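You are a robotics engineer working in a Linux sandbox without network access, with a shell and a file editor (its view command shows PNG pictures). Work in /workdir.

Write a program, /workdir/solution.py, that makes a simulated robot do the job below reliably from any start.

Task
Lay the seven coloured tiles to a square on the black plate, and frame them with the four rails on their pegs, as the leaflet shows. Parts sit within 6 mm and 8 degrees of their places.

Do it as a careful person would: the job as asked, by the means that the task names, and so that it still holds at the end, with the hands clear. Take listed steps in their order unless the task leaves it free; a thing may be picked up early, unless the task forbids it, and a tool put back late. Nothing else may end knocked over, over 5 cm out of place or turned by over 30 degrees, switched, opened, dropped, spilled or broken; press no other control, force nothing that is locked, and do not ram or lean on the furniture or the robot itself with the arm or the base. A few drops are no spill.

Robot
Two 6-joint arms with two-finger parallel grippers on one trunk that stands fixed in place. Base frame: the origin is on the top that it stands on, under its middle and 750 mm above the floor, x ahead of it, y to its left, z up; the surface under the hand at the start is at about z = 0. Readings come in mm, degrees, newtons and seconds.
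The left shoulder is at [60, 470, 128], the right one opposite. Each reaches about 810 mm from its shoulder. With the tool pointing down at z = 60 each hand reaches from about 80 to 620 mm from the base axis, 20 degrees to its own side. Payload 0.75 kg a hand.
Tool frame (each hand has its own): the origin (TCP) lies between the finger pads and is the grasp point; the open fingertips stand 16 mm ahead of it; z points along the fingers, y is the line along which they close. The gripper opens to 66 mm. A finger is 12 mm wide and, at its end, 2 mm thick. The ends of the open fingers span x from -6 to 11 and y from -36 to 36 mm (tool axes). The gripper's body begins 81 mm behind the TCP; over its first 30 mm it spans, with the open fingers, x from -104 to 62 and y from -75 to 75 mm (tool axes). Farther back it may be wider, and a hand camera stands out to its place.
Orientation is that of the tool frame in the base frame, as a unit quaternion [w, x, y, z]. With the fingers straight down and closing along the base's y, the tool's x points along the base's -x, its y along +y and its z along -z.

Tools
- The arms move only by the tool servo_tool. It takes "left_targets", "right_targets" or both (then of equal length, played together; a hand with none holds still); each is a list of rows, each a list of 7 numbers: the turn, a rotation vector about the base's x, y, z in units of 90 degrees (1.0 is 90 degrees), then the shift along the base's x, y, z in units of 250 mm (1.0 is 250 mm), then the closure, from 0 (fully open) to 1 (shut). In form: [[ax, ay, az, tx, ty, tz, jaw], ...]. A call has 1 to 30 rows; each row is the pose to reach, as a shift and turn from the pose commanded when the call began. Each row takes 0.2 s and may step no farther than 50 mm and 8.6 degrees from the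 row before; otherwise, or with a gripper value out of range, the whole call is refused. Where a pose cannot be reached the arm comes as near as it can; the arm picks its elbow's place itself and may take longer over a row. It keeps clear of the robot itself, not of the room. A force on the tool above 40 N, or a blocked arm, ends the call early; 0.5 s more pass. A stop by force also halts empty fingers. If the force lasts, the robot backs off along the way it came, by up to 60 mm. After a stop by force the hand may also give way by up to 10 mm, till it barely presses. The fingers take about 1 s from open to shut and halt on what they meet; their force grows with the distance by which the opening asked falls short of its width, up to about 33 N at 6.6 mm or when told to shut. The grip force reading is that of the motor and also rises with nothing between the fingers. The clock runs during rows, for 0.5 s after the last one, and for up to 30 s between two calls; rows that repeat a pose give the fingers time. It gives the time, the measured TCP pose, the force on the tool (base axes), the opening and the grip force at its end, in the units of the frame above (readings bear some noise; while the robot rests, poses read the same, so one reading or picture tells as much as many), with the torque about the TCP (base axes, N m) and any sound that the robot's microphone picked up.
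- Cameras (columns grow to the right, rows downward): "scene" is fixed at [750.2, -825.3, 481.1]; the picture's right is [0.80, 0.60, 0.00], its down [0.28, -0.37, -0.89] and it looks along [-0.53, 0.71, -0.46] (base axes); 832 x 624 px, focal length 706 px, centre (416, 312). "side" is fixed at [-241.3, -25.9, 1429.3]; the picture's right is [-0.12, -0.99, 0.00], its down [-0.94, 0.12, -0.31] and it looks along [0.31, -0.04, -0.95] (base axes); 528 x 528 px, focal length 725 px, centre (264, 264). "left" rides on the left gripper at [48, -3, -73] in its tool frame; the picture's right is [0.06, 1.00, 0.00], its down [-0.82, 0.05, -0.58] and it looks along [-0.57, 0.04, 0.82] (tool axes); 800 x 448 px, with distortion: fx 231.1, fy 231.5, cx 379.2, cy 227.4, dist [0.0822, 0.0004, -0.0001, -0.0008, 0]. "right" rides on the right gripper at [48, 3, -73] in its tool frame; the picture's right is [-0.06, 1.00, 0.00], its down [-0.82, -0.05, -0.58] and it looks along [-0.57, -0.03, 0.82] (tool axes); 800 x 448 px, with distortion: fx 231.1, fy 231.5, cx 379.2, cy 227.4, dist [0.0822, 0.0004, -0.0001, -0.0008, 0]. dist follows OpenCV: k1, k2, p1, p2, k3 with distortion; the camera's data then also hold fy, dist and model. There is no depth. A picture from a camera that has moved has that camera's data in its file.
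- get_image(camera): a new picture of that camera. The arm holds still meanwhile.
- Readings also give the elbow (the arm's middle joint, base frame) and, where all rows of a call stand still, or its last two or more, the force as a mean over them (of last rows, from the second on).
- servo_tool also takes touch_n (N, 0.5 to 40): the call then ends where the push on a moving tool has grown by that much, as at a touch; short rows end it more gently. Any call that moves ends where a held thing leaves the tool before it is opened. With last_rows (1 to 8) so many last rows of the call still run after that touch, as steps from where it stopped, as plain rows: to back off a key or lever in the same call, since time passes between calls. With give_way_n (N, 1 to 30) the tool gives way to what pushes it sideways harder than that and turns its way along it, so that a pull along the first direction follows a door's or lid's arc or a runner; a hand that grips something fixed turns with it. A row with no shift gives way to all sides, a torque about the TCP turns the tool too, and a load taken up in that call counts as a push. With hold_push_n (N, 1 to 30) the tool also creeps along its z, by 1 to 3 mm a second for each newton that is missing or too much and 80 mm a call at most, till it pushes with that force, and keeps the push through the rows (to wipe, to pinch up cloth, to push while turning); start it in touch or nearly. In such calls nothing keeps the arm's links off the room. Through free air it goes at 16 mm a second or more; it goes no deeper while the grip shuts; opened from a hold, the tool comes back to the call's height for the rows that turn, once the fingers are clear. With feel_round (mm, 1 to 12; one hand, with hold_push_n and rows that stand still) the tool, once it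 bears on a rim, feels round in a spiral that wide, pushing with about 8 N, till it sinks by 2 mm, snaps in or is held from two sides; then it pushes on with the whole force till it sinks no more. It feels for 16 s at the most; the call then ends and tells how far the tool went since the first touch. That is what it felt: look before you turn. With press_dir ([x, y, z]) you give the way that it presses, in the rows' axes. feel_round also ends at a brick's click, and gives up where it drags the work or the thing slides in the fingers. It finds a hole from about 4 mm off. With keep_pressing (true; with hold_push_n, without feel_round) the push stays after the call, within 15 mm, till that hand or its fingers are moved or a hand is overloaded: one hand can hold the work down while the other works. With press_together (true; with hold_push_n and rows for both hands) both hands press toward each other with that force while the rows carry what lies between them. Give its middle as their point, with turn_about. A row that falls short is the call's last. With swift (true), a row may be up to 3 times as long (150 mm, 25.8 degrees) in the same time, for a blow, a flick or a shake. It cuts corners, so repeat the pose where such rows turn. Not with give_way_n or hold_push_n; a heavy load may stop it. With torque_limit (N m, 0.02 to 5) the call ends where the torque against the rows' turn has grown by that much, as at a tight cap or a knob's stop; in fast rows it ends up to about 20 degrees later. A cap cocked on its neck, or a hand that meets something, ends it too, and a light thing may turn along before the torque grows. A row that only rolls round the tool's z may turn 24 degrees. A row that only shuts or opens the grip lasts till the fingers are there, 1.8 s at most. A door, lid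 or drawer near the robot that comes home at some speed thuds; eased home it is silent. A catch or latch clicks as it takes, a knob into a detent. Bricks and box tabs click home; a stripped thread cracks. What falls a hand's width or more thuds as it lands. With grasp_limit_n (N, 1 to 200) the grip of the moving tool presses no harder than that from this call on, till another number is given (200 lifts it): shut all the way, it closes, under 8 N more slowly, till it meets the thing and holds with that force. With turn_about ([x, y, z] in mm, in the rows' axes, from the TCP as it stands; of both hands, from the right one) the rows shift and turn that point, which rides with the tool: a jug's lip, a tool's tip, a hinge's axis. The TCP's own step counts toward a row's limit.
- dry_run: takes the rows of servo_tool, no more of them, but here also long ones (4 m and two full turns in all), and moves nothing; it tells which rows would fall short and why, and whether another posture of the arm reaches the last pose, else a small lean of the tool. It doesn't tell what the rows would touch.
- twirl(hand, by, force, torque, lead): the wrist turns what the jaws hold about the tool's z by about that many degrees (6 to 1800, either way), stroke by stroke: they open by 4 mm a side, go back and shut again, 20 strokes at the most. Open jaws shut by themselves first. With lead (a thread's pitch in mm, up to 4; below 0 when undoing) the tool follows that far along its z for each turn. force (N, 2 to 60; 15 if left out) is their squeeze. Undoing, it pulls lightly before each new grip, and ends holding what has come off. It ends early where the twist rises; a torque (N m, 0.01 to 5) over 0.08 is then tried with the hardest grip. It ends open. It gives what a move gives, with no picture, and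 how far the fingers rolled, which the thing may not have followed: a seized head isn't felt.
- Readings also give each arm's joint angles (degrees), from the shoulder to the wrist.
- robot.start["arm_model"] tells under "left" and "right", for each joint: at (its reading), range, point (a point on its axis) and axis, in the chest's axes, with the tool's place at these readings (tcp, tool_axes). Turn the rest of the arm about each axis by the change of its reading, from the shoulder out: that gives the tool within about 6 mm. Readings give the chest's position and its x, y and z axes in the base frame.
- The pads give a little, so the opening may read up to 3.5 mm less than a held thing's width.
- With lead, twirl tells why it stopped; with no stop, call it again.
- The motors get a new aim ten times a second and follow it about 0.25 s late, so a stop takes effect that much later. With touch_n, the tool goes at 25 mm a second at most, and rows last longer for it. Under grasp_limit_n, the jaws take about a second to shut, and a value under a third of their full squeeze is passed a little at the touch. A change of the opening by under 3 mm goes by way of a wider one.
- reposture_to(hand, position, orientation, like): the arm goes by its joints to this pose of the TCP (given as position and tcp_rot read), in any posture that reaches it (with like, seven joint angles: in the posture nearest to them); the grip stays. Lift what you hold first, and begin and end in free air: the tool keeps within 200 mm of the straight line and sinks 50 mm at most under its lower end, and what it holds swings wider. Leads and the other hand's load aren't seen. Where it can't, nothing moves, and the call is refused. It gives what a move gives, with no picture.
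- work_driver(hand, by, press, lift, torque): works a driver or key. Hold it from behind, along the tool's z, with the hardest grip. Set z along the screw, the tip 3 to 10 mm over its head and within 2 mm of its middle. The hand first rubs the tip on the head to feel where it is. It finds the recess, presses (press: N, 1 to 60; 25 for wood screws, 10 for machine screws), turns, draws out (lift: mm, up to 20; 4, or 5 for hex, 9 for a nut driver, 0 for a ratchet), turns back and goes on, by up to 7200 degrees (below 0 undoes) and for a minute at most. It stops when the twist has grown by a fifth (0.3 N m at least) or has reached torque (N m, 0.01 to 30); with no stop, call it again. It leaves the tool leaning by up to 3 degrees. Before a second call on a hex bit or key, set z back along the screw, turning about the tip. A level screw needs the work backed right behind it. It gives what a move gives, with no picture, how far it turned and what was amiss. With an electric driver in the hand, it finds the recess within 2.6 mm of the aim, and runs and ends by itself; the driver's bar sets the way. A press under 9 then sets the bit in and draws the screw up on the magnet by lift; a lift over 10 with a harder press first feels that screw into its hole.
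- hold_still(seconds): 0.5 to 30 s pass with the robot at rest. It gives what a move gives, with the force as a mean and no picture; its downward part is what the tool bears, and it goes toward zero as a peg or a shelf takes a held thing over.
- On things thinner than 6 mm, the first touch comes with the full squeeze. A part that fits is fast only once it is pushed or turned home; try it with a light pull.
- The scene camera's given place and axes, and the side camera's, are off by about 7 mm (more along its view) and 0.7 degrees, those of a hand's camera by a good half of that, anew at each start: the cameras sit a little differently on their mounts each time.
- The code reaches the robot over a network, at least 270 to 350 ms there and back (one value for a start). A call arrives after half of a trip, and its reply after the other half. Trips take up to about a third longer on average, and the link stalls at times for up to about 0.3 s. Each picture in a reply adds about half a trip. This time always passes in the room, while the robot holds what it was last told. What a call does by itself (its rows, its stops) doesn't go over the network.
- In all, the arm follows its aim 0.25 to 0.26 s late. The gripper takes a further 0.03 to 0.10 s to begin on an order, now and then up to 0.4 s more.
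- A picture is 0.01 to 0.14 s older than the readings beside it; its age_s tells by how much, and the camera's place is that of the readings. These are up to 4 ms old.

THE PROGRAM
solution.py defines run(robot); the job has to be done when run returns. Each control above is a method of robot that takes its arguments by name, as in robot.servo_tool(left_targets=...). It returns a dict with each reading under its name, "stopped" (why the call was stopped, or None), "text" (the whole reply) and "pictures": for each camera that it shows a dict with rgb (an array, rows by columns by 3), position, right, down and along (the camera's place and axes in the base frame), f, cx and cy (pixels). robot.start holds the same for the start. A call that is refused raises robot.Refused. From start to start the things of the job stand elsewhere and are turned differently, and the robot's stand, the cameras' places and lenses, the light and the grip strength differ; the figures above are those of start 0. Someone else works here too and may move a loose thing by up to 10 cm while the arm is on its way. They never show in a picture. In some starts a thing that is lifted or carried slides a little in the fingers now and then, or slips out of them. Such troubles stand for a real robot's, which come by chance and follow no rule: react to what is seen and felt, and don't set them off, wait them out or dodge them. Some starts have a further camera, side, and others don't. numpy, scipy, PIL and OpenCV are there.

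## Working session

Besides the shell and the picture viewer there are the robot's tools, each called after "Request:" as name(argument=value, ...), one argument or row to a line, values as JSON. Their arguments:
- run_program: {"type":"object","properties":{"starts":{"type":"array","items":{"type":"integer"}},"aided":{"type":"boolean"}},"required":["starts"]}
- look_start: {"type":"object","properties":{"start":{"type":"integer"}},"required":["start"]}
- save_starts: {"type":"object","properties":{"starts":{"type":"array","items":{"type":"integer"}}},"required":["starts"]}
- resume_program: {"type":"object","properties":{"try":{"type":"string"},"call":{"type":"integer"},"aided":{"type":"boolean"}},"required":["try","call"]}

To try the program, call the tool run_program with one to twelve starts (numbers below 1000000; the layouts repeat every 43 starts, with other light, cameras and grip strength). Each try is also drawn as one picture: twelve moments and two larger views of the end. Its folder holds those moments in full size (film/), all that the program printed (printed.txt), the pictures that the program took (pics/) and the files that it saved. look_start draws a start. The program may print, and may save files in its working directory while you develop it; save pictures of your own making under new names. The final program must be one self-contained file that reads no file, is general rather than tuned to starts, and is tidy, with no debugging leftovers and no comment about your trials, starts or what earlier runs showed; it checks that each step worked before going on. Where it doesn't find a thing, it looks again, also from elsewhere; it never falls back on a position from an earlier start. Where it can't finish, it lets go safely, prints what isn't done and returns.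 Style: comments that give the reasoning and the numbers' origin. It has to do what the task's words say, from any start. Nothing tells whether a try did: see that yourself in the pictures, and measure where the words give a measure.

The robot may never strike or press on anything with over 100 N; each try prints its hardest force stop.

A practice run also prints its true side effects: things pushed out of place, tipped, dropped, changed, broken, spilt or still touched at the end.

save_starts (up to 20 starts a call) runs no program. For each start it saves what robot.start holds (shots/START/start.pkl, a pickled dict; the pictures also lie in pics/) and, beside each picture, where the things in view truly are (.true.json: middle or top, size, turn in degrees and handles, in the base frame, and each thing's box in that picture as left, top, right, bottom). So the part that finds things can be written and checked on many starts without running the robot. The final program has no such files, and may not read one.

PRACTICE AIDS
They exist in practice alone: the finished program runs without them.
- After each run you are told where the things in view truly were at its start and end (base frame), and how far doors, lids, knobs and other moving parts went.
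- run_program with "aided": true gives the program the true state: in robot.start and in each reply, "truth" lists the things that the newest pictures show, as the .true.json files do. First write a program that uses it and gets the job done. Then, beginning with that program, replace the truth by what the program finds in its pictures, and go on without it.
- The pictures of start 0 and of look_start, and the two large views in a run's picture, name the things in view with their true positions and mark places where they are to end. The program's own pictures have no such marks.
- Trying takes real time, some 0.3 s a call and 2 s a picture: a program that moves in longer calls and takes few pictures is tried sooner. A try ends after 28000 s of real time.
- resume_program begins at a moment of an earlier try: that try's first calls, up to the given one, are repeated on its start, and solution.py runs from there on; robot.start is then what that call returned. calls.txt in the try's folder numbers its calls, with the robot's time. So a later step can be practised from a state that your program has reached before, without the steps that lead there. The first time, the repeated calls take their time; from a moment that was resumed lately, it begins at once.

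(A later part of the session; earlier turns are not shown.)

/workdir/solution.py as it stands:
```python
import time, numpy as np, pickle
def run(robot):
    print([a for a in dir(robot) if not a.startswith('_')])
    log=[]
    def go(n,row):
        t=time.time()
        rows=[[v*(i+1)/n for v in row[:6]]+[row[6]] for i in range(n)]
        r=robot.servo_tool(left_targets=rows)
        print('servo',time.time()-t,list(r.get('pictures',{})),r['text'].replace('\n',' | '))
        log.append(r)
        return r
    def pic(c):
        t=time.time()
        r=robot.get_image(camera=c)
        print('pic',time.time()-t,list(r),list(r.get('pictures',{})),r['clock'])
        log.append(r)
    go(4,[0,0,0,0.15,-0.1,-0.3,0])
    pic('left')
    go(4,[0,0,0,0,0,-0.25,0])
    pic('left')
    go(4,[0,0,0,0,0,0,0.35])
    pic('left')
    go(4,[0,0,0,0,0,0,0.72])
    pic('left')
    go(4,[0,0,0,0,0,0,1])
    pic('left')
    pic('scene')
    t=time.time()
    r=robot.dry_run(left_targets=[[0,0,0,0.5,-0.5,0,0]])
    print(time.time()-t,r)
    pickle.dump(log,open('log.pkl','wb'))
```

```bash
cd /workdir; sed -i "s/,r\['clock'\])/,r['text'])/" solution.py; ls -la runs/005_start0 runs/005_start0/*
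```

```text
-rw-r--r-- 1 agent agent     37 Jan  1  1970 runs/005_start0/calls.txt
-rw-r--r-- 1 agent agent 936290 Jan  1  1970 runs/005_start0/film.png
-rw-r--r-- 1 agent agent   1369 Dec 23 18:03 runs/005_start0/printed.txt
-rw-r--r-- 1 agent agent    978 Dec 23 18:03 runs/005_start0/solution.py

runs/005_start0:
total 944
drwxr-xr-x 4 agent agent   4096 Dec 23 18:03 .
drwxr-xr-x 4 agent agent   4096 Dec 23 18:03 ..
-rw-r--r-- 1 agent agent     37 Jan  1  1970 calls.txt
drwxr-xr-x 2 agent agent   4096 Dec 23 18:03 film
-rw-r--r-- 1 agent agent 936290 Jan  1  1970 film.png
drwxr-xr-x 2 agent agent   4096 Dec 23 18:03 pics
-rw-r--r-- 1 agent agent   1369 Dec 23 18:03 printed.txt
-rw-r--r-- 1 agent agent    978 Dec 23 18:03 solution.py

runs/005_start0/film:
total 3416
drwxr-xr-x 2 agent agent   4096 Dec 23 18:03 .
drwxr-xr-x 4 agent agent   4096 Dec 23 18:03 ..
-rw-r--r-- 1 agent agent 288974 Jan  1  1970 00_0s.png
-rw-r--r-- 1 agent agent 288974 Jan  1  1970 01_0s.png
-rw-r--r-- 1 agent agent 288974 Jan  1  1970 02_0s.png
-rw-r--r-- 1 agent agent 288974 Jan  1  1970 03_0s.png
-rw-r--r-- 1 agent agent 288974 Jan  1  1970 04_0s.png
-rw-r--r-- 1 agent agent 288974 Jan  1  1970 05_0s.png
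-rw-r--r-- 1 agent agent 287950 Jan  1  1970 06_2s.png
-rw-r--r-- 1 agent agent 287950 Jan  1  1970 07_2s.png
-rw-r--r-- 1 agent agent 287950 Jan  1  1970 08_2s.png
-rw-r--r-- 1 agent agent 287950 Jan  1  1970 09_2s.png
-rw-r--r-- 1 agent agent 287950 Jan  1  1970 10_2s.png
-rw-r--r-- 1 agent agent 287950 Jan  1  1970 11_2s.png

runs/005_start0/pics:
total 2788
drwxr-xr-x 2 agent agent   4096 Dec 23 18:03 .
drwxr-xr-x 4 agent agent   4096 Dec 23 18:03 ..
-rw-r--r-- 1 agent agent    271 Jan  1  1970 000_left.json
-rw-r--r-- 1 agent agent 551737 Jan  1  1970 000_left.png
-rw-r--r-- 1 agent agent    275 Jan  1  1970 000_right.json
-rw-r--r-- 1 agent agent 502181 Jan  1  1970 000_right.png
-rw-r--r-- 1 agent agent    195 Jan  1  1970 000_scene.json
-rw-r--r-- 1 agent agent 794498 Jan  1  1970 000_scene.png
-rw-r--r-- 1 agent agent    197 Jan  1  1970 000_side.json
-rw-r--r-- 1 agent agent 426294 Jan  1  1970 000_side.png
-rw-r--r-- 1 agent agent    270 Jan  1  1970 002_left.json
-rw-r--r-- 1 agent agent 541740 Jan  1  1970 002_left.png
```

Request:
run_program(
  starts=[0],
  aided=true,
)

```text
start 0: the program ran to its end; ended at 12 s after 12 calls; force stops 0; side effects: none; picture: runs/006_start0/film.png
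truly, at the start (base frame, mm): frame rail middle [71.0, -167.0, 6.0], turned 96.0 degrees; frame rail middle [337.0, -215.0, 16.0], turned -147.0 degrees; frame rail middle [443.0, -306.0, 16.0], turned 94.0 degrees; frame rail middle [551.0, -330.0, 6.0], turned 132.0 degrees; large triangle tile middle [153.0, 252.0, 3.0], turned 89.0 degrees; large triangle tile middle [432.0, 269.0, 3.0], turned -72.0 degrees; small triangle tile middle [215.0, -282.0, 3.0], turned -86.0 degrees; small triangle tile middle [256.0, 225.0, 3.0], turned 123.0 degrees; parallelogram tile middle [238.0, -359.0, 3.0], turned -87.0 degrees; medium triangle tile middle [383.0, 126.0, 3.0], turned -90.0 degrees; square tile middle [156.0, -51.0, 3.0], turned 166.0 degrees; frame plate middle [330.0, -25.0, 11.0], turned -90.0 degrees; colour reader switch middle [335.0, -517.0, 33.0], turned to -12.0 degrees (shut -12.0, open 12.0); turntable switch middle [449.0, -520.0, 27.0], turned to -12.0 degrees (shut -12.0, open 12.0); read button middle [266.0, -517.0, 34.0], slid to -0.0 (shut 0.0, open 3.0); colour reader middle [300.0, -475.0, 14.0], turned -90.0 degrees
truly, at the end (base frame, mm): frame rail middle [71.0, -167.0, 6.0], turned 96.0 degrees; frame rail middle [337.0, -215.0, 16.0], turned -147.0 degrees; frame rail middle [443.0, -306.0, 16.0], turned 94.0 degrees; frame rail middle [551.0, -330.0, 6.0], turned 132.0 degrees; large triangle tile middle [153.0, 252.0, 3.0], turned 89.0 degrees; large triangle tile middle [432.0, 269.0, 3.0], turned -72.0 degrees; small triangle tile middle [215.0, -282.0, 3.0], turned -86.0 degrees; small triangle tile middle [256.0, 225.0, 3.0], turned 123.0 degrees; parallelogram tile middle [238.0, -359.0, 3.0], turned -87.0 degrees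; medium triangle tile middle [383.0, 126.0, 3.0], turned -90.0 degrees; square tile middle [156.0, -51.0, 3.0], turned 166.0 degrees; frame plate middle [330.0, -25.0, 11.0], turned -90.0 degrees; rail board middle [390.0, -260.0, 5.0], turned -90.0 degrees; tangram leaflet middle [595.0, -40.0, 133.0], turned -90.0 degrees; colour reader switch middle [335.0, -517.0, 33.0], turned to -12.0 degrees (shut -12.0, open 12.0); turntable switch middle [449.0, -520.0, 27.0], turned to -12.0 degrees (shut -12.0, open 12.0)
truly, parts that move: colour reader switch turns from -12 (shut) to 12 (open) degrees: -12 at the start, -12 to -12 on the way, -12 at the end; turntable switch turns from -12 (shut) to 12 (open) degrees: -12 at the start, -12 to -12 on the way, -12 at the end; read button slides from 0 (shut) to 3 (open) mm: -0 at the start, -0 to -0 on the way, -0 at the end
49.0 mm and 0.0 degrees; no clear posture reaches the last pose from here)', 'truth': [{'name': 'frame rail', 'centre': [71.0, -167.0, 6.0], 'size': [146.0, 18.0, 12.0], 'yaw': 96.0, 'tilt': 0, 'foot_top_z': [0.0, 12.0]}, {'name': 'frame rail', 'centre': [337.0, -215.0, 16.0], 'size': [146.0, 18.0, 12.0], 'yaw': -147.0, 'tilt': 0, 'foot_top_z': [10.0, 22.0]}, {'name': 'frame rail', 'centre': [443.0, -306.0, 16.0], 'size': [146.0, 18.0, 12.0], 'yaw': 94.0, 'tilt': 0, 'foot_top_z': [10.0, 22.0]}, {'name': 'frame rail', 'centre': [551.0, -330.0, 6.0], 'size': [146.0, 18.0, 12.0], 'yaw': 132.0, 'tilt': 0, 'foot_top_z': [0.0, 12.0]}, {'name': 'large triangle tile', 'centre': [153.0, 252.0, 3.0], 'size': [89.0, 98.0, 5.0], 'yaw': 89.0, 'tilt': 0, 'foot_top_z': [0.0, 5.0]}, {'name': 'large triangle tile', 'centre': [432.0, 269.0, 3.0], 'size': [89.0, 98.0, 5.0], 'yaw': -72.0, 'tilt': 0, 'foot_top_z': [0.0,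 5.0]}, {'name': 'small triangle tile', 'centre': [215.0, -282.0, 3.0], 'size': [49.0, 44.0, 5.0], 'yaw': -86.0, 'tilt': 0, 'foot_top_z': [0.0, 5.0]}, {'name': 'small triangle tile', 'centre': [256.0, 225.0, 3.0], 'size': [44.0, 49.0, 5.0], 'yaw': 123.0, 'tilt': 0, 'foot_top_z': [0.0, 5.0]}, {'name': 'parallelogram tile', 'centre': [238.0, -359.0, 3.0], 'size': [35.0, 97.0, 5.0], 'yaw': -87.0, 'tilt': 0, 'foot_top_z': [0.0, 5.0]}, {'name': 'medium triangle tile', 'centre': [383.0, 126.0, 3.0], 'size': [49.0, 88.0, 5.0], 'yaw': -90.0, 'tilt': 0, 'foot_top_z': [0.0, 5.0]}, {'name': 'square tile', 'centre': [156.0, -51.0, 3.0], 'size': [45.0, 45.0, 5.0], 'yaw': 166.0, 'tilt': 0, 'foot_top_z': [0.0, 5.0]}, {'name': 'frame plate', 'centre': [330.0, -25.0, 11.0], 'size': [200.0, 200.0, 22.0], 'yaw': -90.0, 'tilt': 0, 'foot_top_z': [0.0, 22.0]}, {'name': 'rail board', 'centre': [390.0, -260.0, 5.0], 'size': [190.0, 200.0, 10.0], 'yaw': -90.0, 'tilt': 0, 'foot_top_z': [0.0, 10.0]}, {'name': 'tangram leaflet', 'centre': [595.0, -40.0, 133.0], 'size': [420.0, 193.0, 265.0], 'yaw': -90.0, 'tilt': 0, 'foot_top_z': [0.0, 265.0]}, {'name': 'colour reader switch', 'centre': [335.0, -517.0, 33.0], 'handles': [[334.0, -517.0, 36.0]], 'moves': 'turns', 'axis': [0.0, 1.0, 0.0], 'pivot': [335.0, -517.0, 31.0], 'now': -12.0, 'shut_open': [-12.0, 12.0]}, {'name': 'turntable switch', 'centre': [449.0, -520.0, 27.0], 'handles': [[448.0, -520.0, 30.0]], 'moves': 'turns', 'axis': [0.0, 1.0, 0.0], 'pivot': [449.0, -520.0, 25.0], 'now': -12.0, 'shut_open': [-12.0, 12.0]}], 'pictures': {}}
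```

```bash
cd /workdir; cut -c1-420 runs/006_start0/printed.txt; ls runs/006_start0 runs/006_start0/pics; python3 - <<'E'
import cv2,numpy as np
ims=[cv2.imread(f'runs/006_start0/pics/{i:03d}_left.png') for i in (2,4,6,10)]
cv2.imwrite('v/a.png',np.vstack([np.hstack(ims[:2]),np.hstack(ims[2:])]))
E
```

```text
['Refused', 'start']
servo 0.6238188743591309 [] clock: 1.5 | left_position: [323.3, -23.1, 137.4] | left_tcp_rot: [-0.005, 0.003, 1.0, 0.01] | left_wrist_force: [-7.1, 11.9, -3.3] | left_moment: [0.15, 0.15, -0.01] | left_finger_gap: 65.9 | left_grip_force: 0.0 | left_joint angles: [61.9, 51.1, 0.0, 25.9, 0.1, 104.2, 61.5] | left_elbow: [188.1, 231.0, 269.8] | right_position: [368.6, -449.8, 309.1] | right_tcp_rot: [-0.008, -0.001, 1.0,
pic 0.9592764377593994 ['stopped', 'text', 'taken', 'truth', 'pictures'] ['left'] taken
servo 0.7866885662078857 [] clock: 3.6 | left_position: [322.5, -21.0, 60.8] | left_tcp_rot: [-0.009, 0.003, 1.0, 0.017] | left_wrist_force: [10.0, -17.4, 0.0] | left_moment: [0.12, 0.08, -0.01] | left_finger_gap: 65.9 | left_grip_force: 0.1 | left_joint angles: [61.9, 48.8, 0.0, 45.0, 0.1, 88.4, 61.5] | left_elbow: [184.8, 235.9, 281.2] | right_position: [368.6, -449.8, 309.1] | right_tcp_rot: [-0.008, -0.001, 1.0, 
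pic 1.0587780475616455 ['stopped', 'text', 'taken', 'truth', 'pictures'] ['left'] taken
servo 0.910236120223999 [] clock: 6.1 | left_position: [322.2, -20.5, 60.8] | left_tcp_rot: [-0.009, 0.003, 1.0, 0.016] | left_wrist_force: [5.1, -10.2, -1.4] | left_mean force: [6.96, -13.53, -0.55] | left_moment: [0.02, -0.07, 0.01] | left_finger_gap: 42.9 | left_grip_force: 0.1 | left_joint angles: [61.9, 48.5, 0.0, 45.7, 0.1, 87.9, 61.5] | left_elbow: [185.1, 237.0, 282.0] | right_position: [368.6, -449.8, 309.0]
pic 1.2002983093261719 ['stopped', 'text', 'taken', 'truth', 'pictures'] ['left'] taken
servo 0.7817800045013428 [] clock: 8.3 | left_position: [322.3, -20.6, 61.3] | left_tcp_rot: [-0.009, 0.003, 1.0, 0.015] | left_wrist_force: [7.8, -14.7, 0.0] | left_mean force: [7.6, -14.0, -0.16] | left_moment: [0.21, 0.01, 0.03] | left_finger_gap: 18.1 | left_grip_force: 0.1 | left_joint angles: [61.9, 48.4, 0.0, 45.8, 0.1, 87.8, 61.5] | left_elbow: [184.3, 237.1, 283.0] | right_position: [368.6, -449.8, 309.0] | 
pic 1.0320489406585693 ['stopped', 'text', 'taken', 'truth', 'pictures'] ['left'] taken
servo 0.8893747329711914 [] clock: 10.7 | left_position: [321.7, -20.0, 63.0] | left_tcp_rot: [-0.01, 0.002, 1.0, 0.017] | left_wrist_force: [-1.1, 4.2, -4.0] | left_mean force: [-0.39, 0.59, -2.95] | left_moment: [-0.11, -0.12, -0.01] | left_finger_gap: 0.0 | left_grip_force: 25.7 | left_joint angles: [61.8, 48.4, 0.0, 45.5, 0.2, 88.4, 61.5] | left_elbow: [184.3, 237.1, 283.0] | right_position: [368.7, -449.8, 309.0
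pic 1.0112159252166748 ['stopped', 'text', 'taken', 'truth', 'pictures'] ['left'] taken
pic 1.1878290176391602 ['stopped', 'text', 'taken', 'truth', 'pictures'] ['scene'] taken
0.28157639503479004 {'stopped': None, 'text': 'left hand would fall short: row 1 (row 1: the arm is stretched; short by 149.0 mm and 0.0 degrees; no clear posture reaches the last pose from here)', 'left hand would fall short': 'row 1 (row 1: the arm is stretched; short by 149.0 mm and 0.0 degrees; no clear posture reaches the last pose from here)', 'truth': [{'name': 'frame rail', 'centre': [71.0, -167.0, 6.0], 'siz
runs/006_start0:
calls.txt
film
film.png
log.pkl
pics
printed.txt
solution.py

runs/006_start0/pics:
000_left.json
000_left.png
000_right.json
000_right.png
000_scene.json
000_scene.png
000_side.json
000_side.png
002_left.json
002_left.png
004_left.json
004_left.png
007_left.json
007_left.png
009_left.json
009_left.png
011_left.json
011_left.png
012_scene.json
012_scene.png[ WARN:0@0.039] global loadsave.cpp:275 findDecoder imread_('runs/006_start0/pics/006_left.png'): can't open/read file: check file path/integrity
[ WARN:0@0.040] global loadsave.cpp:275 findDecoder imread_('runs/006_start0/pics/010_left.png'): can't open/read file: check file path/integrity
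Traceback (most recent call last):
  File "<stdin>", line 3, in <module>
ValueError: all the input arrays must have same number of dimensions, but the array at index 0 has 3 dimension(s) and the array at index 1 has 2 dimension(s)
```

View /workdir/v/a.png

```text
The path /workdir/v/a.png does not exist. Please provide a valid path.
```

```bash
cd /workdir; python3 - <<'E'
import cv2,numpy as np
ims=[cv2.imread(f'runs/006_start0/pics/{i:03d}_left.png') for i in (2,4,7,11)]
cv2.imwrite('v/a.png',np.vstack([np.hstack(ims[:2]),np.hstack(ims[2:])]))
E
cat runs/006_start0/calls.txt
```

```text
1 1.5 s servo_tool
2 1.9 s get_image
3 3.6 s servo_tool
4 3.9 s get_image
5 6.1 s servo_tool
6 6.4 s get_image
7 8.3 s servo_tool
8 8.6 s get_image
9 10.7 s servo_tool
10 11.0 s get_image
11 11.4 s get_image
12 11.9 s dry_run
```

View /workdir/v/a.png

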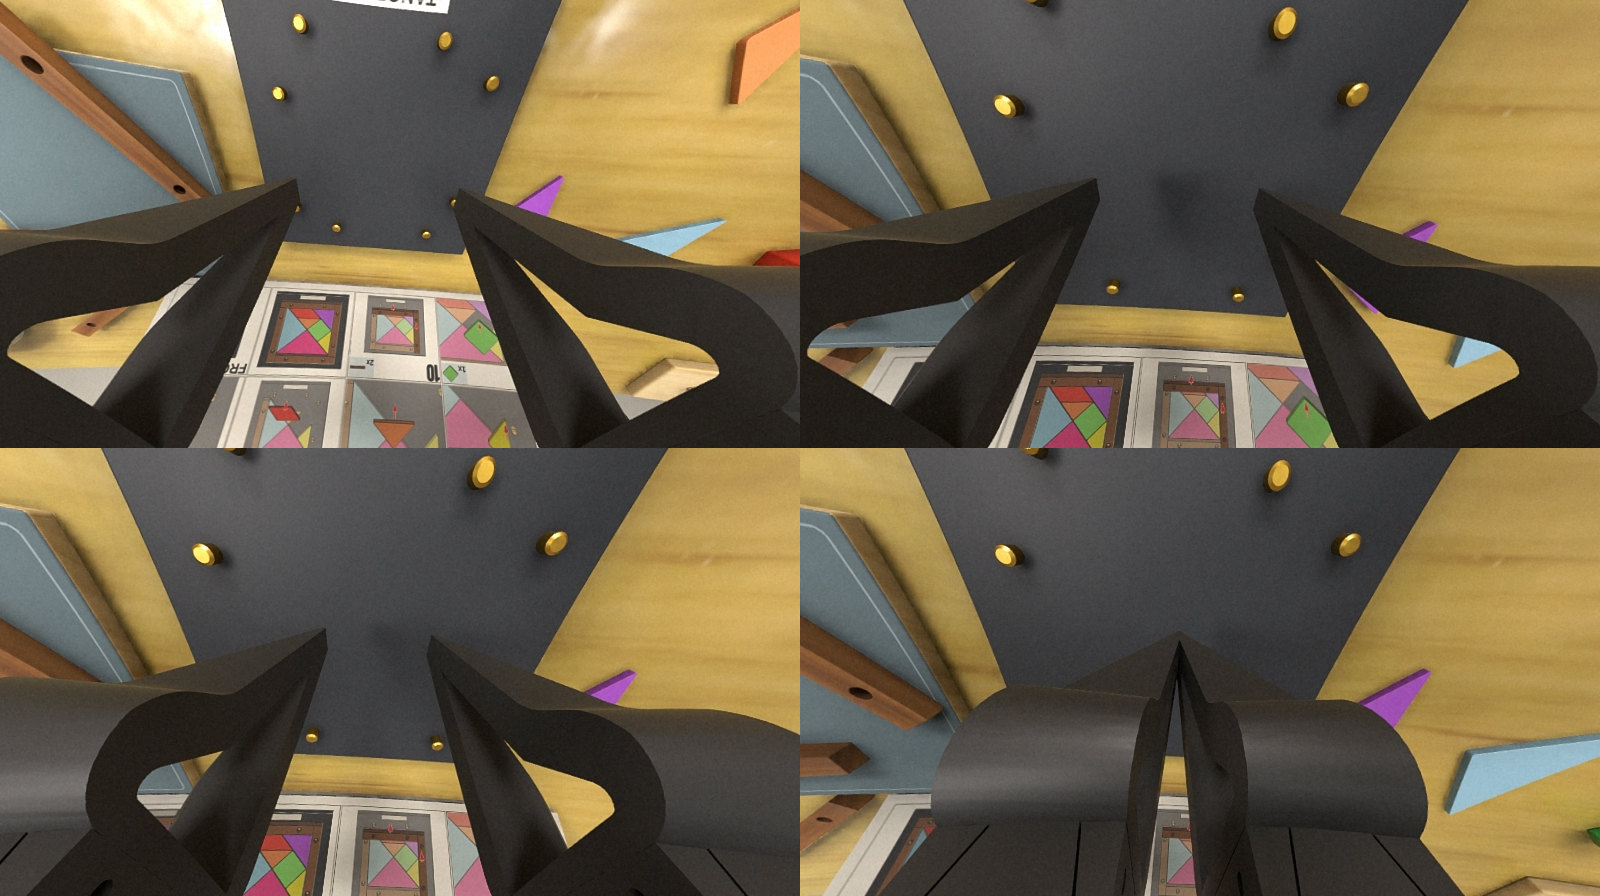

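View /workdir/runs/006_start0/pics/012_scene.png

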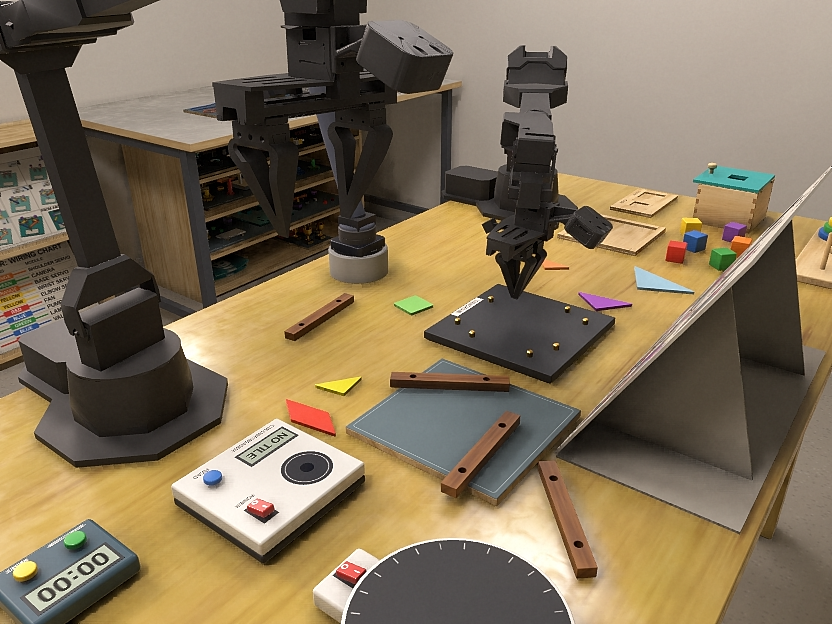

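```bash
cd /workdir; python3 -c "import mujoco" ; python3 -c "import matplotlib; print(matplotlib.__version__)"; mkdir -p dev; cat > dev/kin0.py <<'E'
import time, pickle, numpy as np
from scipy.spatial.transform import Rotation as Rot
D=np.pi/180
def Rz(a): c,s=np.cos(a),np.sin(a); return np.array([[c,-s,0],[s,c,0],[0,0,1.]])
def Ry(a): c,s=np.cos(a),np.sin(a); return np.array([[c,0,s],[0,1,0],[-s,0,c]])
def Rx(a): c,s=np.cos(a),np.sin(a); return np.array([[1,0,0],[0,c,-s],[0,s,c]])
def pose(R,p):
    T=np.eye(4);T[:3,:3]=R;T[:3,3]=p;return T
SH={'left':np.array([60,470,128.]),'right':np.array([60,-470,128.])}
UP=np.array([59.55,0,300.]);FORE=300.;HAND=199.7
def fk(h,q):
    R=Rz(q[0])@Ry(q[1]);p=SH[h]+R@UP
    R=R@Ry(q[2]);p=p+R[:,2]*FORE
    R=R@Rz(q[3])@Ry(q[4])@Rz(q[5])
    return pose(R,p+R[:,2]*HAND)
def ik(h,T):
    w=T[:3,3]-T[:3,2]*HAND-SH[h]
    a=np.arctan2(w[1],w[0]);r=np.hypot(w[0],w[1]);d=np.hypot(r,w[2]);L=np.linalg.norm(UP);b=np.arctan2(UP[0],UP[2])
    c=(d*d-L*L-FORE**2)/(2*L*FORE)
    if c>1: return None
    e=np.arccos(c)
    s=np.arctan2(r,w[2])-np.arctan2(FORE*np.sin(e),L+FORE*c)
    q2=s-b;q3=e+b
    M=(Rz(a)@Ry(q2+q3)).T@T[:3,:3]
    return np.array([a,q2,q3,np.arctan2(M[1,2],M[0,2]),np.arccos(M[2,2]),np.arctan2(M[2,1],-M[2,0])])
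def rd(r,h):
    w,x,y,z=r[h+'_tcp_rot']
    return pose(Rot.from_quat([x,y,z,w]).as_matrix(),r[h+'_position'])
def rq(r,h):
    q=np.array(r[h+'_joint angles'])[[0,1,3,4,5,6]]*D
    return q*([-1,1,1,-1,1,-1] if h=='left' else 1)
def down(yaw,p,tx=0,ty=0): return pose(Rz(yaw*D)@Ry(np.pi)@Rx(tx*D)@Ry(ty*D),p)
class Arm:
    def __init__(s,robot,h,log):
        s.r=robot;s.h=h;s.cmd=rd(robot.start,h);s.jaw=0;s.log=log
    def row(s,T,jaw):
        return list(Rot.from_matrix(T[:3,:3]@s.cmd[:3,:3].T).as_rotvec()/(np.pi/2))+list((T[:3,3]-s.cmd[:3,3])/250)+[jaw]
    def play(s,Ts,jaw=None,tag=None,**k):
        if jaw is not None: s.jaw=jaw
        for i in range(0,len(Ts),15):
            part=Ts[i:i+15]
            t=time.time()
            r=getattr(s.r,'servo_tool')(**{s.h+'_targets':[[float(v) for v in s.row(T,s.jaw)] for T in part]},**k)
            s.cmd=part[-1];s.last=r
            s.log.append(dict(kind='move',h=s.h,cmd=s.cmd,r=r,tag=tag,dt=time.time()-t,jaw=s.jaw))
            if r['stopped']: print('STOP',r['stopped'])
        return r
    def go(s,T,jaw=None,hold=0,mm=40,**k):
        rv=Rot.from_matrix(T[:3,:3]@s.cmd[:3,:3].T).as_rotvec();d=T[:3,3]-s.cmd[:3,3]
        n=int(max(np.linalg.norm(rv)/D/8,np.linalg.norm(d)/mm))+1
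        Ts=[pose(Rot.from_rotvec(rv*(i+1)/n).as_matrix()@s.cmd[:3,:3],s.cmd[:3,3]+d*(i+1)/n) for i in range(n)]
        return s.play(Ts+[T]*hold,jaw,**k)
    def pic(s,tag=None,cam=None):
        r=s.r.get_image(camera=cam or s.h)
        s.log.append(dict(kind='pic',h=s.h,r=r,tag=tag,last=s.last,cmd=s.cmd))
        return r
E
cat > dev/e1.py <<'E'
def run(robot):
    log=[]
    a=Arm(robot,'left',log)
    T0=down(-60,[290,30,70])
    a.go(T0,tag='go')
    for i in range(3):
        r=robot.hold_still(seconds=2); log.append(dict(kind='move',h='left',cmd=a.cmd,r=r,tag='hold'))
    q0=ik('left',T0)
    for j in range(6):
        st=[0.25,0.25,0.25,0.5,0.5,0.5][j]*D
        for k in [1,2,3,4,5,6,5,4,3,2,1,0,-1,-2,-3,-4,-3,-2,-1,0]:
            q=q0.copy();q[j]+=k*st
            a.play([fk('left',q)],tag=f'j{j}')
    pickle.dump(log,open('log.pkl','wb'))
E
cat dev/kin0.py dev/e1.py > solution.py
```

```text
Traceback (most recent call last):
  File "<string>", line 1, in <module>
    import matplotlib; print(matplotlib.__version__)
    ^^^^^^^^^^^^^^^^^
ModuleNotFoundError: No module named 'matplotlib'
```

Request:
run_program(
  starts=[0,4],
)

```text
start 0: the program ran to its end; ended at 132 s after 124 calls; force stops 0; side effects: none; picture: runs/007_start0/film.png
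truly, at the start (base frame, mm): frame rail middle [71.0, -167.0, 6.0], turned 96.0 degrees; frame rail middle [337.0, -215.0, 16.0], turned -147.0 degrees; frame rail middle [443.0, -306.0, 16.0], turned 94.0 degrees; frame rail middle [551.0, -330.0, 6.0], turned 132.0 degrees; large triangle tile middle [153.0, 252.0, 3.0], turned 89.0 degrees; large triangle tile middle [432.0, 269.0, 3.0], turned -72.0 degrees; small triangle tile middle [215.0, -282.0, 3.0], turned -86.0 degrees; small triangle tile middle [256.0, 225.0, 3.0], turned 123.0 degrees; parallelogram tile middle [238.0, -359.0, 3.0], turned -87.0 degrees; medium triangle tile middle [383.0, 126.0, 3.0], turned -90.0 degrees; square tile middle [156.0, -51.0, 3.0], turned 166.0 degrees; frame plate middle [330.0, -25.0, 11.0], turned -90.0 degrees; colour reader switch middle [335.0, -517.0, 33.0], turned to -12.0 degrees (shut -12.0, open 12.0); turntable switch middle [449.0, -520.0, 27.0], turned to -12.0 degrees (shut -12.0, open 12.0); read button middle [266.0, -517.0, 34.0], slid to -0.0 (shut 0.0, open 3.0); colour reader middle [300.0, -475.0, 14.0], turned -90.0 degrees
truly, at the end (base frame, mm): frame rail middle [71.0, -167.0, 6.0], turned 96.0 degrees; frame rail middle [337.0, -215.0, 16.0], turned -147.0 degrees; frame rail middle [443.0, -306.0, 16.0], turned 94.0 degrees; frame rail middle [551.0, -330.0, 6.0], turned 132.0 degrees; large triangle tile middle [153.0, 252.0, 3.0], turned 89.0 degrees; large triangle tile middle [432.0, 269.0, 3.0], turned -72.0 degrees; small triangle tile middle [215.0, -282.0, 3.0], turned -86.0 degrees; small triangle tile middle [256.0, 225.0, 3.0], turned 123.0 degrees; parallelogram tile middle [238.0, -359.0, 3.0], turned -87.0 degrees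; medium triangle tile middle [383.0, 126.0, 3.0], turned -90.0 degrees; square tile middle [156.0, -51.0, 3.0], turned 166.0 degrees; frame plate middle [330.0, -25.0, 11.0], turned -90.0 degrees; colour reader switch middle [335.0, -517.0, 33.0], turned to -12.0 degrees (shut -12.0, open 12.0); turntable switch middle [449.0, -520.0, 27.0], turned to -12.0 degrees (shut -12.0, open 12.0); read button middle [266.0, -517.0, 34.0], slid to -0.0 (shut 0.0, open 3.0); colour reader middle [300.0, -475.0, 14.0], turned -90.0 degrees
truly, parts that move: colour reader switch turns from -12 (shut) to 12 (open) degrees: -12 at the start, -12 to -12 on the way, -12 at the end; turntable switch turns from -12 (shut) to 12 (open) degrees: -12 at the start, -12 to -12 on the way, -12 at the end; read button slides from 0 (shut) to 3 (open) mm: -0 at the start, -0 to -0 on the way, -0 at the end

start 4: the program ran to its end; ended at 142 s after 124 calls; force stops 0; side effects: none; picture: runs/007_start4/film.png
truly, at the start (base frame, mm): frame rail middle [256.0, -140.0, 6.0], turned -88.0 degrees; frame rail middle [91.0, 45.0, 6.0], turned 92.0 degrees; frame rail middle [347.0, -176.0, 16.0], turned -35.0 degrees; frame rail middle [465.0, -160.0, 16.0], turned -90.0 degrees; large triangle tile middle [109.0, 253.0, 3.0], turned -34.0 degrees; large triangle tile middle [366.0, 363.0, 3.0], turned -103.0 degrees; small triangle tile middle [191.0, -93.0, 3.0], turned -102.0 degrees; small triangle tile middle [244.0, 360.0, 3.0], turned 134.0 degrees; parallelogram tile middle [73.0, -161.0, 3.0], turned 23.0 degrees; medium triangle tile middle [362.0, 248.0, 3.0], turned -75.0 degrees; square tile middle [227.0, 220.0, 3.0], turned 169.0 degrees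; frame plate middle [330.0, 75.0, 11.0], turned -90.0 degrees; rail board middle [390.0, -160.0, 5.0], turned -90.0 degrees; colour reader middle [300.0, -375.0, 14.0], turned -90.0 degrees; tangram leaflet middle [606.0, 62.0, 133.0], turned -89.0 degrees; colour reader switch middle [335.0, -417.0, 33.0], turned to -12.0 degrees (shut -12.0, open 12.0)
truly, at the end (base frame, mm): frame rail middle [256.0, -140.0, 6.0], turned -88.0 degrees; frame rail middle [91.0, 45.0, 6.0], turned 92.0 degrees; frame rail middle [347.0, -176.0, 16.0], turned -35.0 degrees; frame rail middle [465.0, -160.0, 16.0], turned -90.0 degrees; large triangle tile middle [109.0, 253.0, 3.0], turned -34.0 degrees; large triangle tile middle [366.0, 363.0, 3.0], turned -103.0 degrees; small triangle tile middle [191.0, -93.0, 3.0], turned -102.0 degrees; small triangle tile middle [244.0, 360.0, 3.0], turned 134.0 degrees; parallelogram tile middle [73.0, -161.0, 3.0], turned 23.0 degrees; medium triangle tile middle [362.0, 248.0, 3.0], turned -75.0 degrees; square tile middle [227.0, 220.0, 3.0], turned 169.0 degrees; frame plate middle [330.0, 75.0, 11.0], turned -90.0 degrees; rail board middle [390.0, -160.0, 5.0], turned -90.0 degrees; colour reader middle [300.0, -375.0, 14.0], turned -90.0 degrees; tangram leaflet middle [606.0, 62.0, 133.0], turned -89.0 degrees; colour reader switch middle [335.0, -417.0, 33.0], turned to -12.0 degrees (shut -12.0, open 12.0)
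truly, parts that move: colour reader switch turns from -12 (shut) to 12 (open) degrees: -12 at the start, -12 to -12 on the way, -12 at the end
```

```bash
cd /workdir; ls -la --time-style=full-iso runs/007_start*/{solution.py,printed.txt,log.pkl}; cat > dev/a1.py <<'E'
import sys; sys.path.insert(0,'dev')
from kin0 import *
np.set_printoptions(precision=2,suppress=True,linewidth=200)
for s in (0,4):
    L=pickle.load(open(f'runs/007_start{s}/log.pkl','rb'))
    for e in L[:4]:
        print(e['tag'],ik('left',e['cmd'])/D,rq(e['r'],'left')/D,ik('left',rd(e['r'],'left'))/D, e['r']['left_position'])
    q0=ik('left',L[0]['cmd'])
    for j in range(6):
        E=[e for e in L if e['tag']==f'j{j}']
        print(j,'cmd',np.array([(ik('left',e['cmd'])-q0)[j]/D for e in E]))
        print(j,'got',np.array([(rq(e['r'],'left')-q0)[j]/D for e in E]))
        print(j,'got',np.array([(ik('left',rd(e['r'],'left'))-q0)[j]/D for e in E]))
    print(np.mean([e.get('dt',0) for e in L]))
E
python3 dev/a1.py
```

```text
-rw-r--r-- 1 agent agent 248705 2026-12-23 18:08:01.752567977 +0000 runs/007_start0/log.pkl
-rw-r--r-- 1 agent agent      0 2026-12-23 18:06:57.717113208 +0000 runs/007_start0/printed.txt
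-rw-r--r-- 1 agent agent   3219 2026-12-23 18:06:57.353728876 +0000 runs/007_start0/solution.py
-rw-r--r-- 1 agent agent 249211 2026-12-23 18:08:03.280542320 +0000 runs/007_start4/log.pkl
-rw-r--r-- 1 agent agent      0 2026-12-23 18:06:55.825237663 +0000 runs/007_start4/printed.txt
-rw-r--r-- 1 agent agent   3219 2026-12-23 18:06:55.463426324 +0000 runs/007_start4/solution.py
go [-62.4   31.63  74.33   0.    74.04  -2.4 ] [-62.2  32.2  74.3  -1.1  74.9  -2. ] [-62.19  32.18  74.41  -1.15  74.74  -1.97] [286.6, 32.1, 64.9]
hold [-62.4   31.63  74.33   0.    74.04  -2.4 ] [-62.2  32.1  74.6  -1.1  74.7  -1.7] [-62.18  32.11  74.68  -1.11  74.71  -1.71] [286.3, 33.2, 64.2]
hold [-62.4   31.63  74.33   0.    74.04  -2.4 ] [-62.2  32.1  74.7  -1.1  74.7  -1.7] [-62.17  32.06  74.71  -1.11  74.73  -1.7 ] [286.3, 33.4, 64.5]
hold [-62.4   31.63  74.33   0.    74.04  -2.4 ] [-62.2  32.   74.8  -1.1  74.7  -1.7] [-62.19  31.97  74.79  -1.05  74.64  -1.8 ] [286.3, 33.4, 64.9]
0 cmd [ 0.25  0.5   0.75  1.    1.25  1.5   1.25  1.    0.75  0.5   0.25  0.   -0.25 -0.5  -0.75 -1.   -0.75 -0.5  -0.25  0.  ]
0 got [ 0.5  0.8  1.1  1.4  1.7  1.9  1.9  1.7  1.3  1.2  0.9  0.7  0.5  0.2  0.  -0.2 -0.2 -0.2  0.1  0.3]
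0 got [ 0.46  0.86  1.16  1.39  1.66  1.87  1.87  1.68  1.38  1.21  0.95  0.76  0.52  0.16 -0.01 -0.21 -0.24 -0.24  0.06  0.3 ]
1 cmd [ 0.25  0.5   0.75  1.    1.25  1.5   1.25  1.    0.75  0.5   0.25 -0.   -0.25 -0.5  -0.75 -1.   -0.75 -0.5  -0.25 -0.  ]
1 got [-0.03 -0.03 -0.03 -0.03  0.07  0.47  0.57  0.57  0.57  0.57  0.57  0.57  0.57  0.47  0.27  0.17  0.07  0.07  0.07 -0.03]
1 got [ 0.01  0.04  0.    0.05  0.04  0.5   0.57  0.6   0.61  0.54  0.5   0.55  0.56  0.52  0.22  0.19  0.07  0.04  0.01 -0.05]
2 cmd [ 0.25  0.5   0.75  1.    1.25  1.5   1.25  1.    0.75  0.5   0.25  0.   -0.25 -0.5  -0.75 -1.   -0.75 -0.5  -0.25  0.  ]
2 got [ 0.17  0.77  1.07  1.07  1.07  1.27  1.27  1.27  1.27  0.77  0.27  0.27  0.17 -0.13 -0.83 -1.13 -1.13 -0.53 -0.53  0.07]
2 got [ 0.27  0.78  1.13  1.16  1.12  1.28  1.32  1.31  1.16  0.86  0.3   0.25  0.19 -0.11 -0.8  -1.09 -1.16 -0.5  -0.46  0.16]
3 cmd [ 0.5  1.   1.5  2.   2.5  3.   2.5  2.   1.5  1.   0.5 -0.  -0.5 -1.  -1.5 -2.  -1.5 -1.  -0.5 -0. ]
3 got [-1.1 -0.3  0.4  0.6  1.2  1.4  1.4  1.2  0.5 -0.1 -0.3 -1.  -1.6 -2.2 -2.2 -2.9 -2.8 -2.6 -1.7 -1.5]
3 got [-1.13 -0.34  0.36  0.62  1.22  1.32  1.48  1.22  0.53 -0.16 -0.2  -0.95 -1.52 -2.16 -2.26 -2.98 -2.71 -2.51 -1.65 -1.48]
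4 cmd [ 0.5  1.   1.5  2.   2.5  3.   2.5  2.   1.5  1.   0.5  0.  -0.5 -1.  -1.5 -2.  -1.5 -1.  -0.5  0. ]
4 got [ 1.16  1.16  1.96  2.26  2.76  3.76  3.16  2.66  2.56  2.16  1.66  1.26  0.76  0.26 -0.14 -1.04 -0.94 -0.34 -0.44 -0.04]
4 got [ 1.25  1.1   1.9   2.19  2.78  3.72  3.05  2.53  2.59  2.06  1.64  1.27  0.75  0.17 -0.07 -1.27 -0.98 -0.37 -0.46 -0.13]
5 cmd [ 0.5  1.   1.5  2.   2.5  3.   2.5  2.   1.5  1.   0.5 -0.  -0.5 -1.  -1.5 -2.  -1.5 -1.  -0.5 -0. ]
5 got [ 0.8  1.8  1.9  2.7  3.1  3.7  3.6  3.1  2.7  2.   1.8  0.9  0.7 -0.3 -0.7 -1.2 -0.8 -0.3 -0.2  0.7]
5 got [ 0.76  1.84  1.74  2.57  3.05  3.61  3.62  3.03  2.64  2.05  1.78  0.83  0.57 -0.32 -0.81 -1.25 -0.77 -0.3  -0.24  0.77]
0.48540268982610396
go [-62.4   31.63  74.33   0.    74.04  -2.4 ] [-62.   31.1  75.5  -0.9  74.2  -2. ] [-61.99  31.03  75.54  -0.87  74.11  -2.  ] [287.9, 35.3, 69.1]
hold [-62.4   31.63  74.33   0.    74.04  -2.4 ] [-62.   31.1  75.3  -0.9  74.1  -2. ] [-62.    31.14  75.29  -0.81  74.16  -2.03] [288.5, 34.5, 69.4]
hold [-62.4   31.63  74.33   0.    74.04  -2.4 ] [-62.   31.2  75.2  -0.9  74.1  -2. ] [-61.93  31.16  75.25  -1.01  74.07  -1.9 ] [288.7, 34.0, 69.5]
hold [-62.4   31.63  74.33   0.    74.04  -2.4 ] [-62.   31.2  75.2  -0.9  74.1  -2. ] [-61.94  31.25  75.12  -1.01  74.11  -1.91] [288.8, 33.6, 69.4]
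0 cmd [ 0.25  0.5   0.75  1.    1.25  1.5   1.25  1.    0.75  0.5   0.25  0.   -0.25 -0.5  -0.75 -1.   -0.75 -0.5  -0.25  0.  ]
0 got [ 0.5  0.7  1.   1.2  1.5  1.7  1.7  1.6  1.3  1.1  0.8  0.6  0.4  0.1 -0.2 -0.4 -0.4 -0.2  0.   0.3]
0 got [ 0.52  0.75  0.97  1.26  1.53  1.75  1.75  1.6   1.25  1.1   0.77  0.56  0.35  0.08 -0.21 -0.4  -0.43 -0.22 -0.01  0.24]
1 cmd [ 0.25  0.5   0.75  1.    1.25  1.5   1.25  1.    0.75  0.5   0.25  0.   -0.25 -0.5  -0.75 -1.   -0.75 -0.5  -0.25  0.  ]
1 got [-0.23 -0.13 -0.03  0.27  0.57  0.87  1.17  1.17  1.17  1.17  1.07  1.07  1.07  0.67  0.47  0.37  0.27  0.27  0.27  0.27]
1 got [-0.25 -0.1  -0.09  0.29  0.57  0.89  1.18  1.18  1.08  1.09  1.08  1.06  1.04  0.68  0.54  0.35  0.3   0.26  0.24  0.26]
2 cmd [ 0.25  0.5   0.75  1.    1.25  1.5   1.25  1.    0.75  0.5   0.25  0.   -0.25 -0.5  -0.75 -1.   -0.75 -0.5  -0.25  0.  ]
2 got [ 0.47  0.87  0.87  1.27  1.37  1.67  1.77  1.77  1.27  1.17  1.07  0.67  0.57  0.47 -0.03 -0.03 -0.13 -0.13 -0.13  0.17]
2 got [ 0.47  0.83  0.93  1.33  1.52  1.63  1.68  1.67  1.37  1.2   1.05  0.64  0.69  0.43 -0.   -0.09 -0.08  0.04  0.    0.17]
3 cmd [ 0.5  1.   1.5  2.   2.5  3.   2.5  2.   1.5  1.   0.5 -0.  -0.5 -1.  -1.5 -2.  -1.5 -1.  -0.5 -0. ]
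3 got [-0.4  0.1  0.6  1.1  1.5  2.1  1.6  1.2  0.7  0.3 -0.1 -0.6 -1.2 -1.7 -2.1 -2.6 -2.6 -2.1 -1.5 -1.1]
3 got [-0.42  0.11  0.61  0.97  1.57  2.1   1.61  1.18  0.65  0.38 -0.05 -0.54 -1.34 -1.67 -2.1  -2.53 -2.53 -2.1  -1.61 -1.08]
4 cmd [ 0.5  1.   1.5  2.   2.5  3.   2.5  2.   1.5  1.   0.5  0.  -0.5 -1.  -1.5 -2.  -1.5 -1.  -0.5  0. ]
4 got [ 0.26  0.76  1.56  1.56  2.56  2.76  2.86  2.26  1.56  1.56  0.96  0.36 -0.04 -0.74 -1.64 -1.64 -1.64 -1.54 -0.74 -0.64]
4 got [ 0.19  0.76  1.47  1.51  2.43  2.77  2.77  2.13  1.38  1.4   0.93  0.34 -0.03 -0.78 -1.57 -1.67 -1.58 -1.61 -0.67 -0.69]
5 cmd [ 0.5  1.   1.5  2.   2.5  3.   2.5  2.   1.5  1.   0.5 -0.  -0.5 -1.  -1.5 -2.  -1.5 -1.  -0.5 -0. ]
5 got [ 1.   1.3  1.9  2.2  2.8  3.2  3.3  2.9  2.3  1.9  1.5  1.   0.3 -0.1 -0.5 -1.4 -1.1 -0.7 -0.1  0.2]
5 got [ 0.82  1.23  1.75  2.16  2.69  3.04  3.26  2.85  2.29  1.9   1.48  0.82  0.31 -0.19 -0.5  -1.43 -1.11 -0.76 -0.22  0.21]
0.5131253196347144
```

```bash
cd /workdir; cat > dev/a2.py <<'E'
import sys; sys.path.insert(0,'dev')
from kin0 import *
np.set_printoptions(precision=3,suppress=True,linewidth=200)
for s in list(range(0,12))+[43,86]:
    d=pickle.load(open(f'shots/{s}/start.pkl','rb'))
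    for h in ('left','right'):
        p=d['pictures'][h];T=rd(d,h)
        C=pose(np.array([p['right'],p['down'],p['along']]).T,p['position'])
        M=np.linalg.inv(T)@C
        print(s,h,p['rgb'].shape[:2],p['f'],p['fy'],p['cx'],p['cy'],p['dist'],p['model'],M[:3,3].round(1),M[:3,2],M[:3,0])
E
python3 dev/a2.py
cat > dev/e2.py <<'E'
def run(robot):
    log=[]
    rng=np.random.default_rng(1)
    pl=[t for t in robot.start['truth'] if t['name']=='frame plate']
    A={h:Arm(robot,h,log) for h in SH}
    sg={'left':1,'right':-1}
    for h in A:
        T=A[h].cmd.copy();T[2,3]=260;A[h].go(T)
        A[h].go(down(0,[280,400*sg[h],260]))
    c=np.array(pl[0]['centre'][:2]) if pl else np.array([330,25])
    for h,a in A.items():
        for x,y,z,yaw,ty in [(280,330,300,0,0),(480,330,300,0,0),(160,250,300,0,0),(300,150,300,0,0),(300,150,300,0,20)]:
            a.go(down(yaw,[x,y*sg[h],z],0,ty));a.pic('survey')
        n=0
        while n<24:
            p=np.r_[c+rng.uniform(-80,60,2)+[0,30*sg[h]],rng.uniform(70,170)]
            az=np.degrees(np.arctan2(p[1]-SH[h][1],p[0]-SH[h][0]))
            T=down(az+[-150,-100,-50,0,50,100,150,0][n%8 if n//8%2==0 else 7-n%8]+rng.uniform(-15,15),p,rng.uniform(-8,8),rng.uniform(-15,15))
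            q=ik(h,T)
            if q is None or q[2]<20*D: continue
            n+=1
            q0=ik(h,a.cmd)
            m=int(np.abs(q-q0).max()/D/5)+1
            a.play([fk(h,q0+(q-q0)*(i+1)/m) for i in range(m)],jaw=[0,0,0.5,0.3][n%4])
            a.pic('plate')
        q0=ik(h,a.cmd);q=ik(h,down(0,[280,400*sg[h],260]))
        m=int(np.abs(q-q0).max()/D/3)+1
        a.play([fk(h,q0+(q-q0)*(i+1)/m) for i in range(m)],jaw=0)
    pickle.dump(log,open('log.pkl','wb'))
E
cat dev/kin0.py dev/e2.py > solution.py
```

```text
0 left (448, 800) 231.1 231.5 379.2 227.4 [ 0.082  0.    -0.    -0.001  0.   ] radial [ 47.4  -3.3 -72.9] [-0.572  0.036  0.82 ] [ 0.061  0.998 -0.001]
0 right (448, 800) 231.1 231.5 379.2 227.4 [ 0.082  0.    -0.    -0.001  0.   ] radial [ 46.2   2.  -72.5] [-0.572 -0.033  0.819] [-0.06   0.998 -0.002]
1 left (448, 800) 231.1 231.5 379.2 227.4 [ 0.082  0.    -0.    -0.001  0.   ] radial [ 47.4  -2.4 -73. ] [-0.574  0.034  0.818] [0.06  0.998 0.001]
1 right (448, 800) 231.1 231.5 379.2 227.4 [ 0.082  0.    -0.    -0.001  0.   ] radial [ 47.4   4.4 -72.7] [-0.576 -0.034  0.817] [-0.06   0.998 -0.001]
2 left (448, 800) 231.1 231.5 379.2 227.4 [ 0.082  0.    -0.    -0.001  0.   ] radial [ 47.8  -3.3 -73.3] [-0.572  0.035  0.819] [ 0.058  0.998 -0.001]
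2 right (448, 800) 231.1 231.5 379.2 227.4 [ 0.082  0.    -0.    -0.001  0.   ] radial [ 47.4   1.3 -72.6] [-0.572 -0.034  0.819] [-0.06   0.998 -0.   ]
3 left (448, 800) 231.1 231.5 379.2 227.4 [ 0.082  0.    -0.    -0.001  0.   ] radial [ 46.6  -2.6 -71.9] [-0.573  0.035  0.819] [ 0.061  0.998 -0.001]
3 right (448, 800) 231.1 231.5 379.2 227.4 [ 0.082  0.    -0.    -0.001  0.   ] radial [ 46.2   3.  -72.8] [-0.572 -0.032  0.82 ] [-0.058  0.998 -0.001]
4 left (448, 800) 231.1 231.5 379.2 227.4 [ 0.082  0.    -0.    -0.001  0.   ] radial [ 47.9  -2.3 -73. ] [-0.574  0.036  0.818] [ 0.06   0.998 -0.001]
4 right (448, 800) 231.1 231.5 379.2 227.4 [ 0.082  0.    -0.    -0.001  0.   ] radial [ 48.8   4.3 -72.4] [-0.574 -0.034  0.818] [-0.059  0.998  0.   ]
5 left (448, 800) 231.1 231.5 379.2 227.4 [ 0.082  0.    -0.    -0.001  0.   ] radial [ 47.8  -2.5 -73. ] [-0.574  0.034  0.818] [0.06  0.998 0.   ]
5 right (448, 800) 231.1 231.5 379.2 227.4 [ 0.082  0.    -0.    -0.001  0.   ] radial [ 48.1   4.  -72.7] [-0.574 -0.035  0.818] [-0.06   0.998  0.001]
6 left (448, 800) 231.1 231.5 379.2 227.4 [ 0.082  0.    -0.    -0.001  0.   ] radial [ 47.8  -2.4 -73.1] [-0.572  0.033  0.819] [0.06  0.998 0.001]
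6 right (448, 800) 231.1 231.5 379.2 227.4 [ 0.082  0.    -0.    -0.001  0.   ] radial [ 48.5   3.4 -72.9] [-0.572 -0.035  0.82 ] [-0.059  0.998  0.002]
7 left (448, 800) 231.1 231.5 379.2 227.4 [ 0.082  0.    -0.    -0.001  0.   ] radial [ 47.5  -3.4 -73. ] [-0.575  0.036  0.818] [ 0.061  0.998 -0.002]
7 right (448, 800) 231.1 231.5 379.2 227.4 [ 0.082  0.    -0.    -0.001  0.   ] radial [ 46.9   2.4 -72.8] [-0.575 -0.033  0.818] [-0.059  0.998 -0.002]
8 left (448, 800) 231.1 231.5 379.2 227.4 [ 0.082  0.    -0.    -0.001  0.   ] radial [ 48.   -3.1 -73. ] [-0.573  0.034  0.819] [ 0.059  0.998 -0.   ]
8 right (448, 800) 231.1 231.5 379.2 227.4 [ 0.082  0.    -0.    -0.001  0.   ] radial [ 48.5   1.3 -72.9] [-0.574 -0.033  0.818] [-0.06   0.998 -0.001]
9 left (448, 800) 231.1 231.5 379.2 227.4 [ 0.082  0.    -0.    -0.001  0.   ] radial [ 47.7  -3.3 -73. ] [-0.574  0.037  0.818] [ 0.063  0.998 -0.001]
9 right (448, 800) 231.1 231.5 379.2 227.4 [ 0.082  0.    -0.    -0.001  0.   ] radial [ 47.5   1.4 -72.6] [-0.574 -0.033  0.818] [-0.058  0.998 -0.001]
10 left (448, 800) 231.1 231.5 379.2 227.4 [ 0.082  0.    -0.    -0.001  0.   ] radial [ 48.1  -2.8 -73. ] [-0.573  0.036  0.818] [ 0.06   0.998 -0.001]
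10 right (448, 800) 231.1 231.5 379.2 227.4 [ 0.082  0.    -0.    -0.001  0.   ] radial [ 48.8   2.7 -72.7] [-0.572 -0.034  0.82 ] [-0.061  0.998 -0.001]
11 left (448, 800) 231.1 231.5 379.2 227.4 [ 0.082  0.    -0.    -0.001  0.   ] radial [ 47.2  -2.8 -73.2] [-0.574  0.035  0.818] [ 0.059  0.998 -0.002]
11 right (448, 800) 231.1 231.5 379.2 227.4 [ 0.082  0.    -0.    -0.001  0.   ] radial [ 46.8   3.9 -72.6] [-0.573 -0.036  0.819] [-0.062  0.998  0.001]
43 left (448, 800) 231.1 231.5 379.2 227.4 [ 0.082  0.    -0.    -0.001  0.   ] radial [ 47.6  -2.4 -72.7] [-0.574  0.034  0.818] [ 0.059  0.998 -0.   ]
43 right (448, 800) 231.1 231.5 379.2 227.4 [ 0.082  0.    -0.    -0.001  0.   ] radial [ 47.5   3.9 -72.8] [-0.572 -0.035  0.82 ] [-0.059  0.998  0.001]
86 left (448, 800) 231.1 231.5 379.2 227.4 [ 0.082  0.    -0.    -0.001  0.   ] radial [ 48.   -2.2 -72.7] [-0.575  0.034  0.818] [ 0.059  0.998 -0.   ]
86 right (448, 800) 231.1 231.5 379.2 227.4 [ 0.082  0.    -0.    -0.001  0.   ] radial [ 48.8   4.3 -72.6] [-0.574 -0.034  0.818] [-0.06   0.998 -0.001]
```

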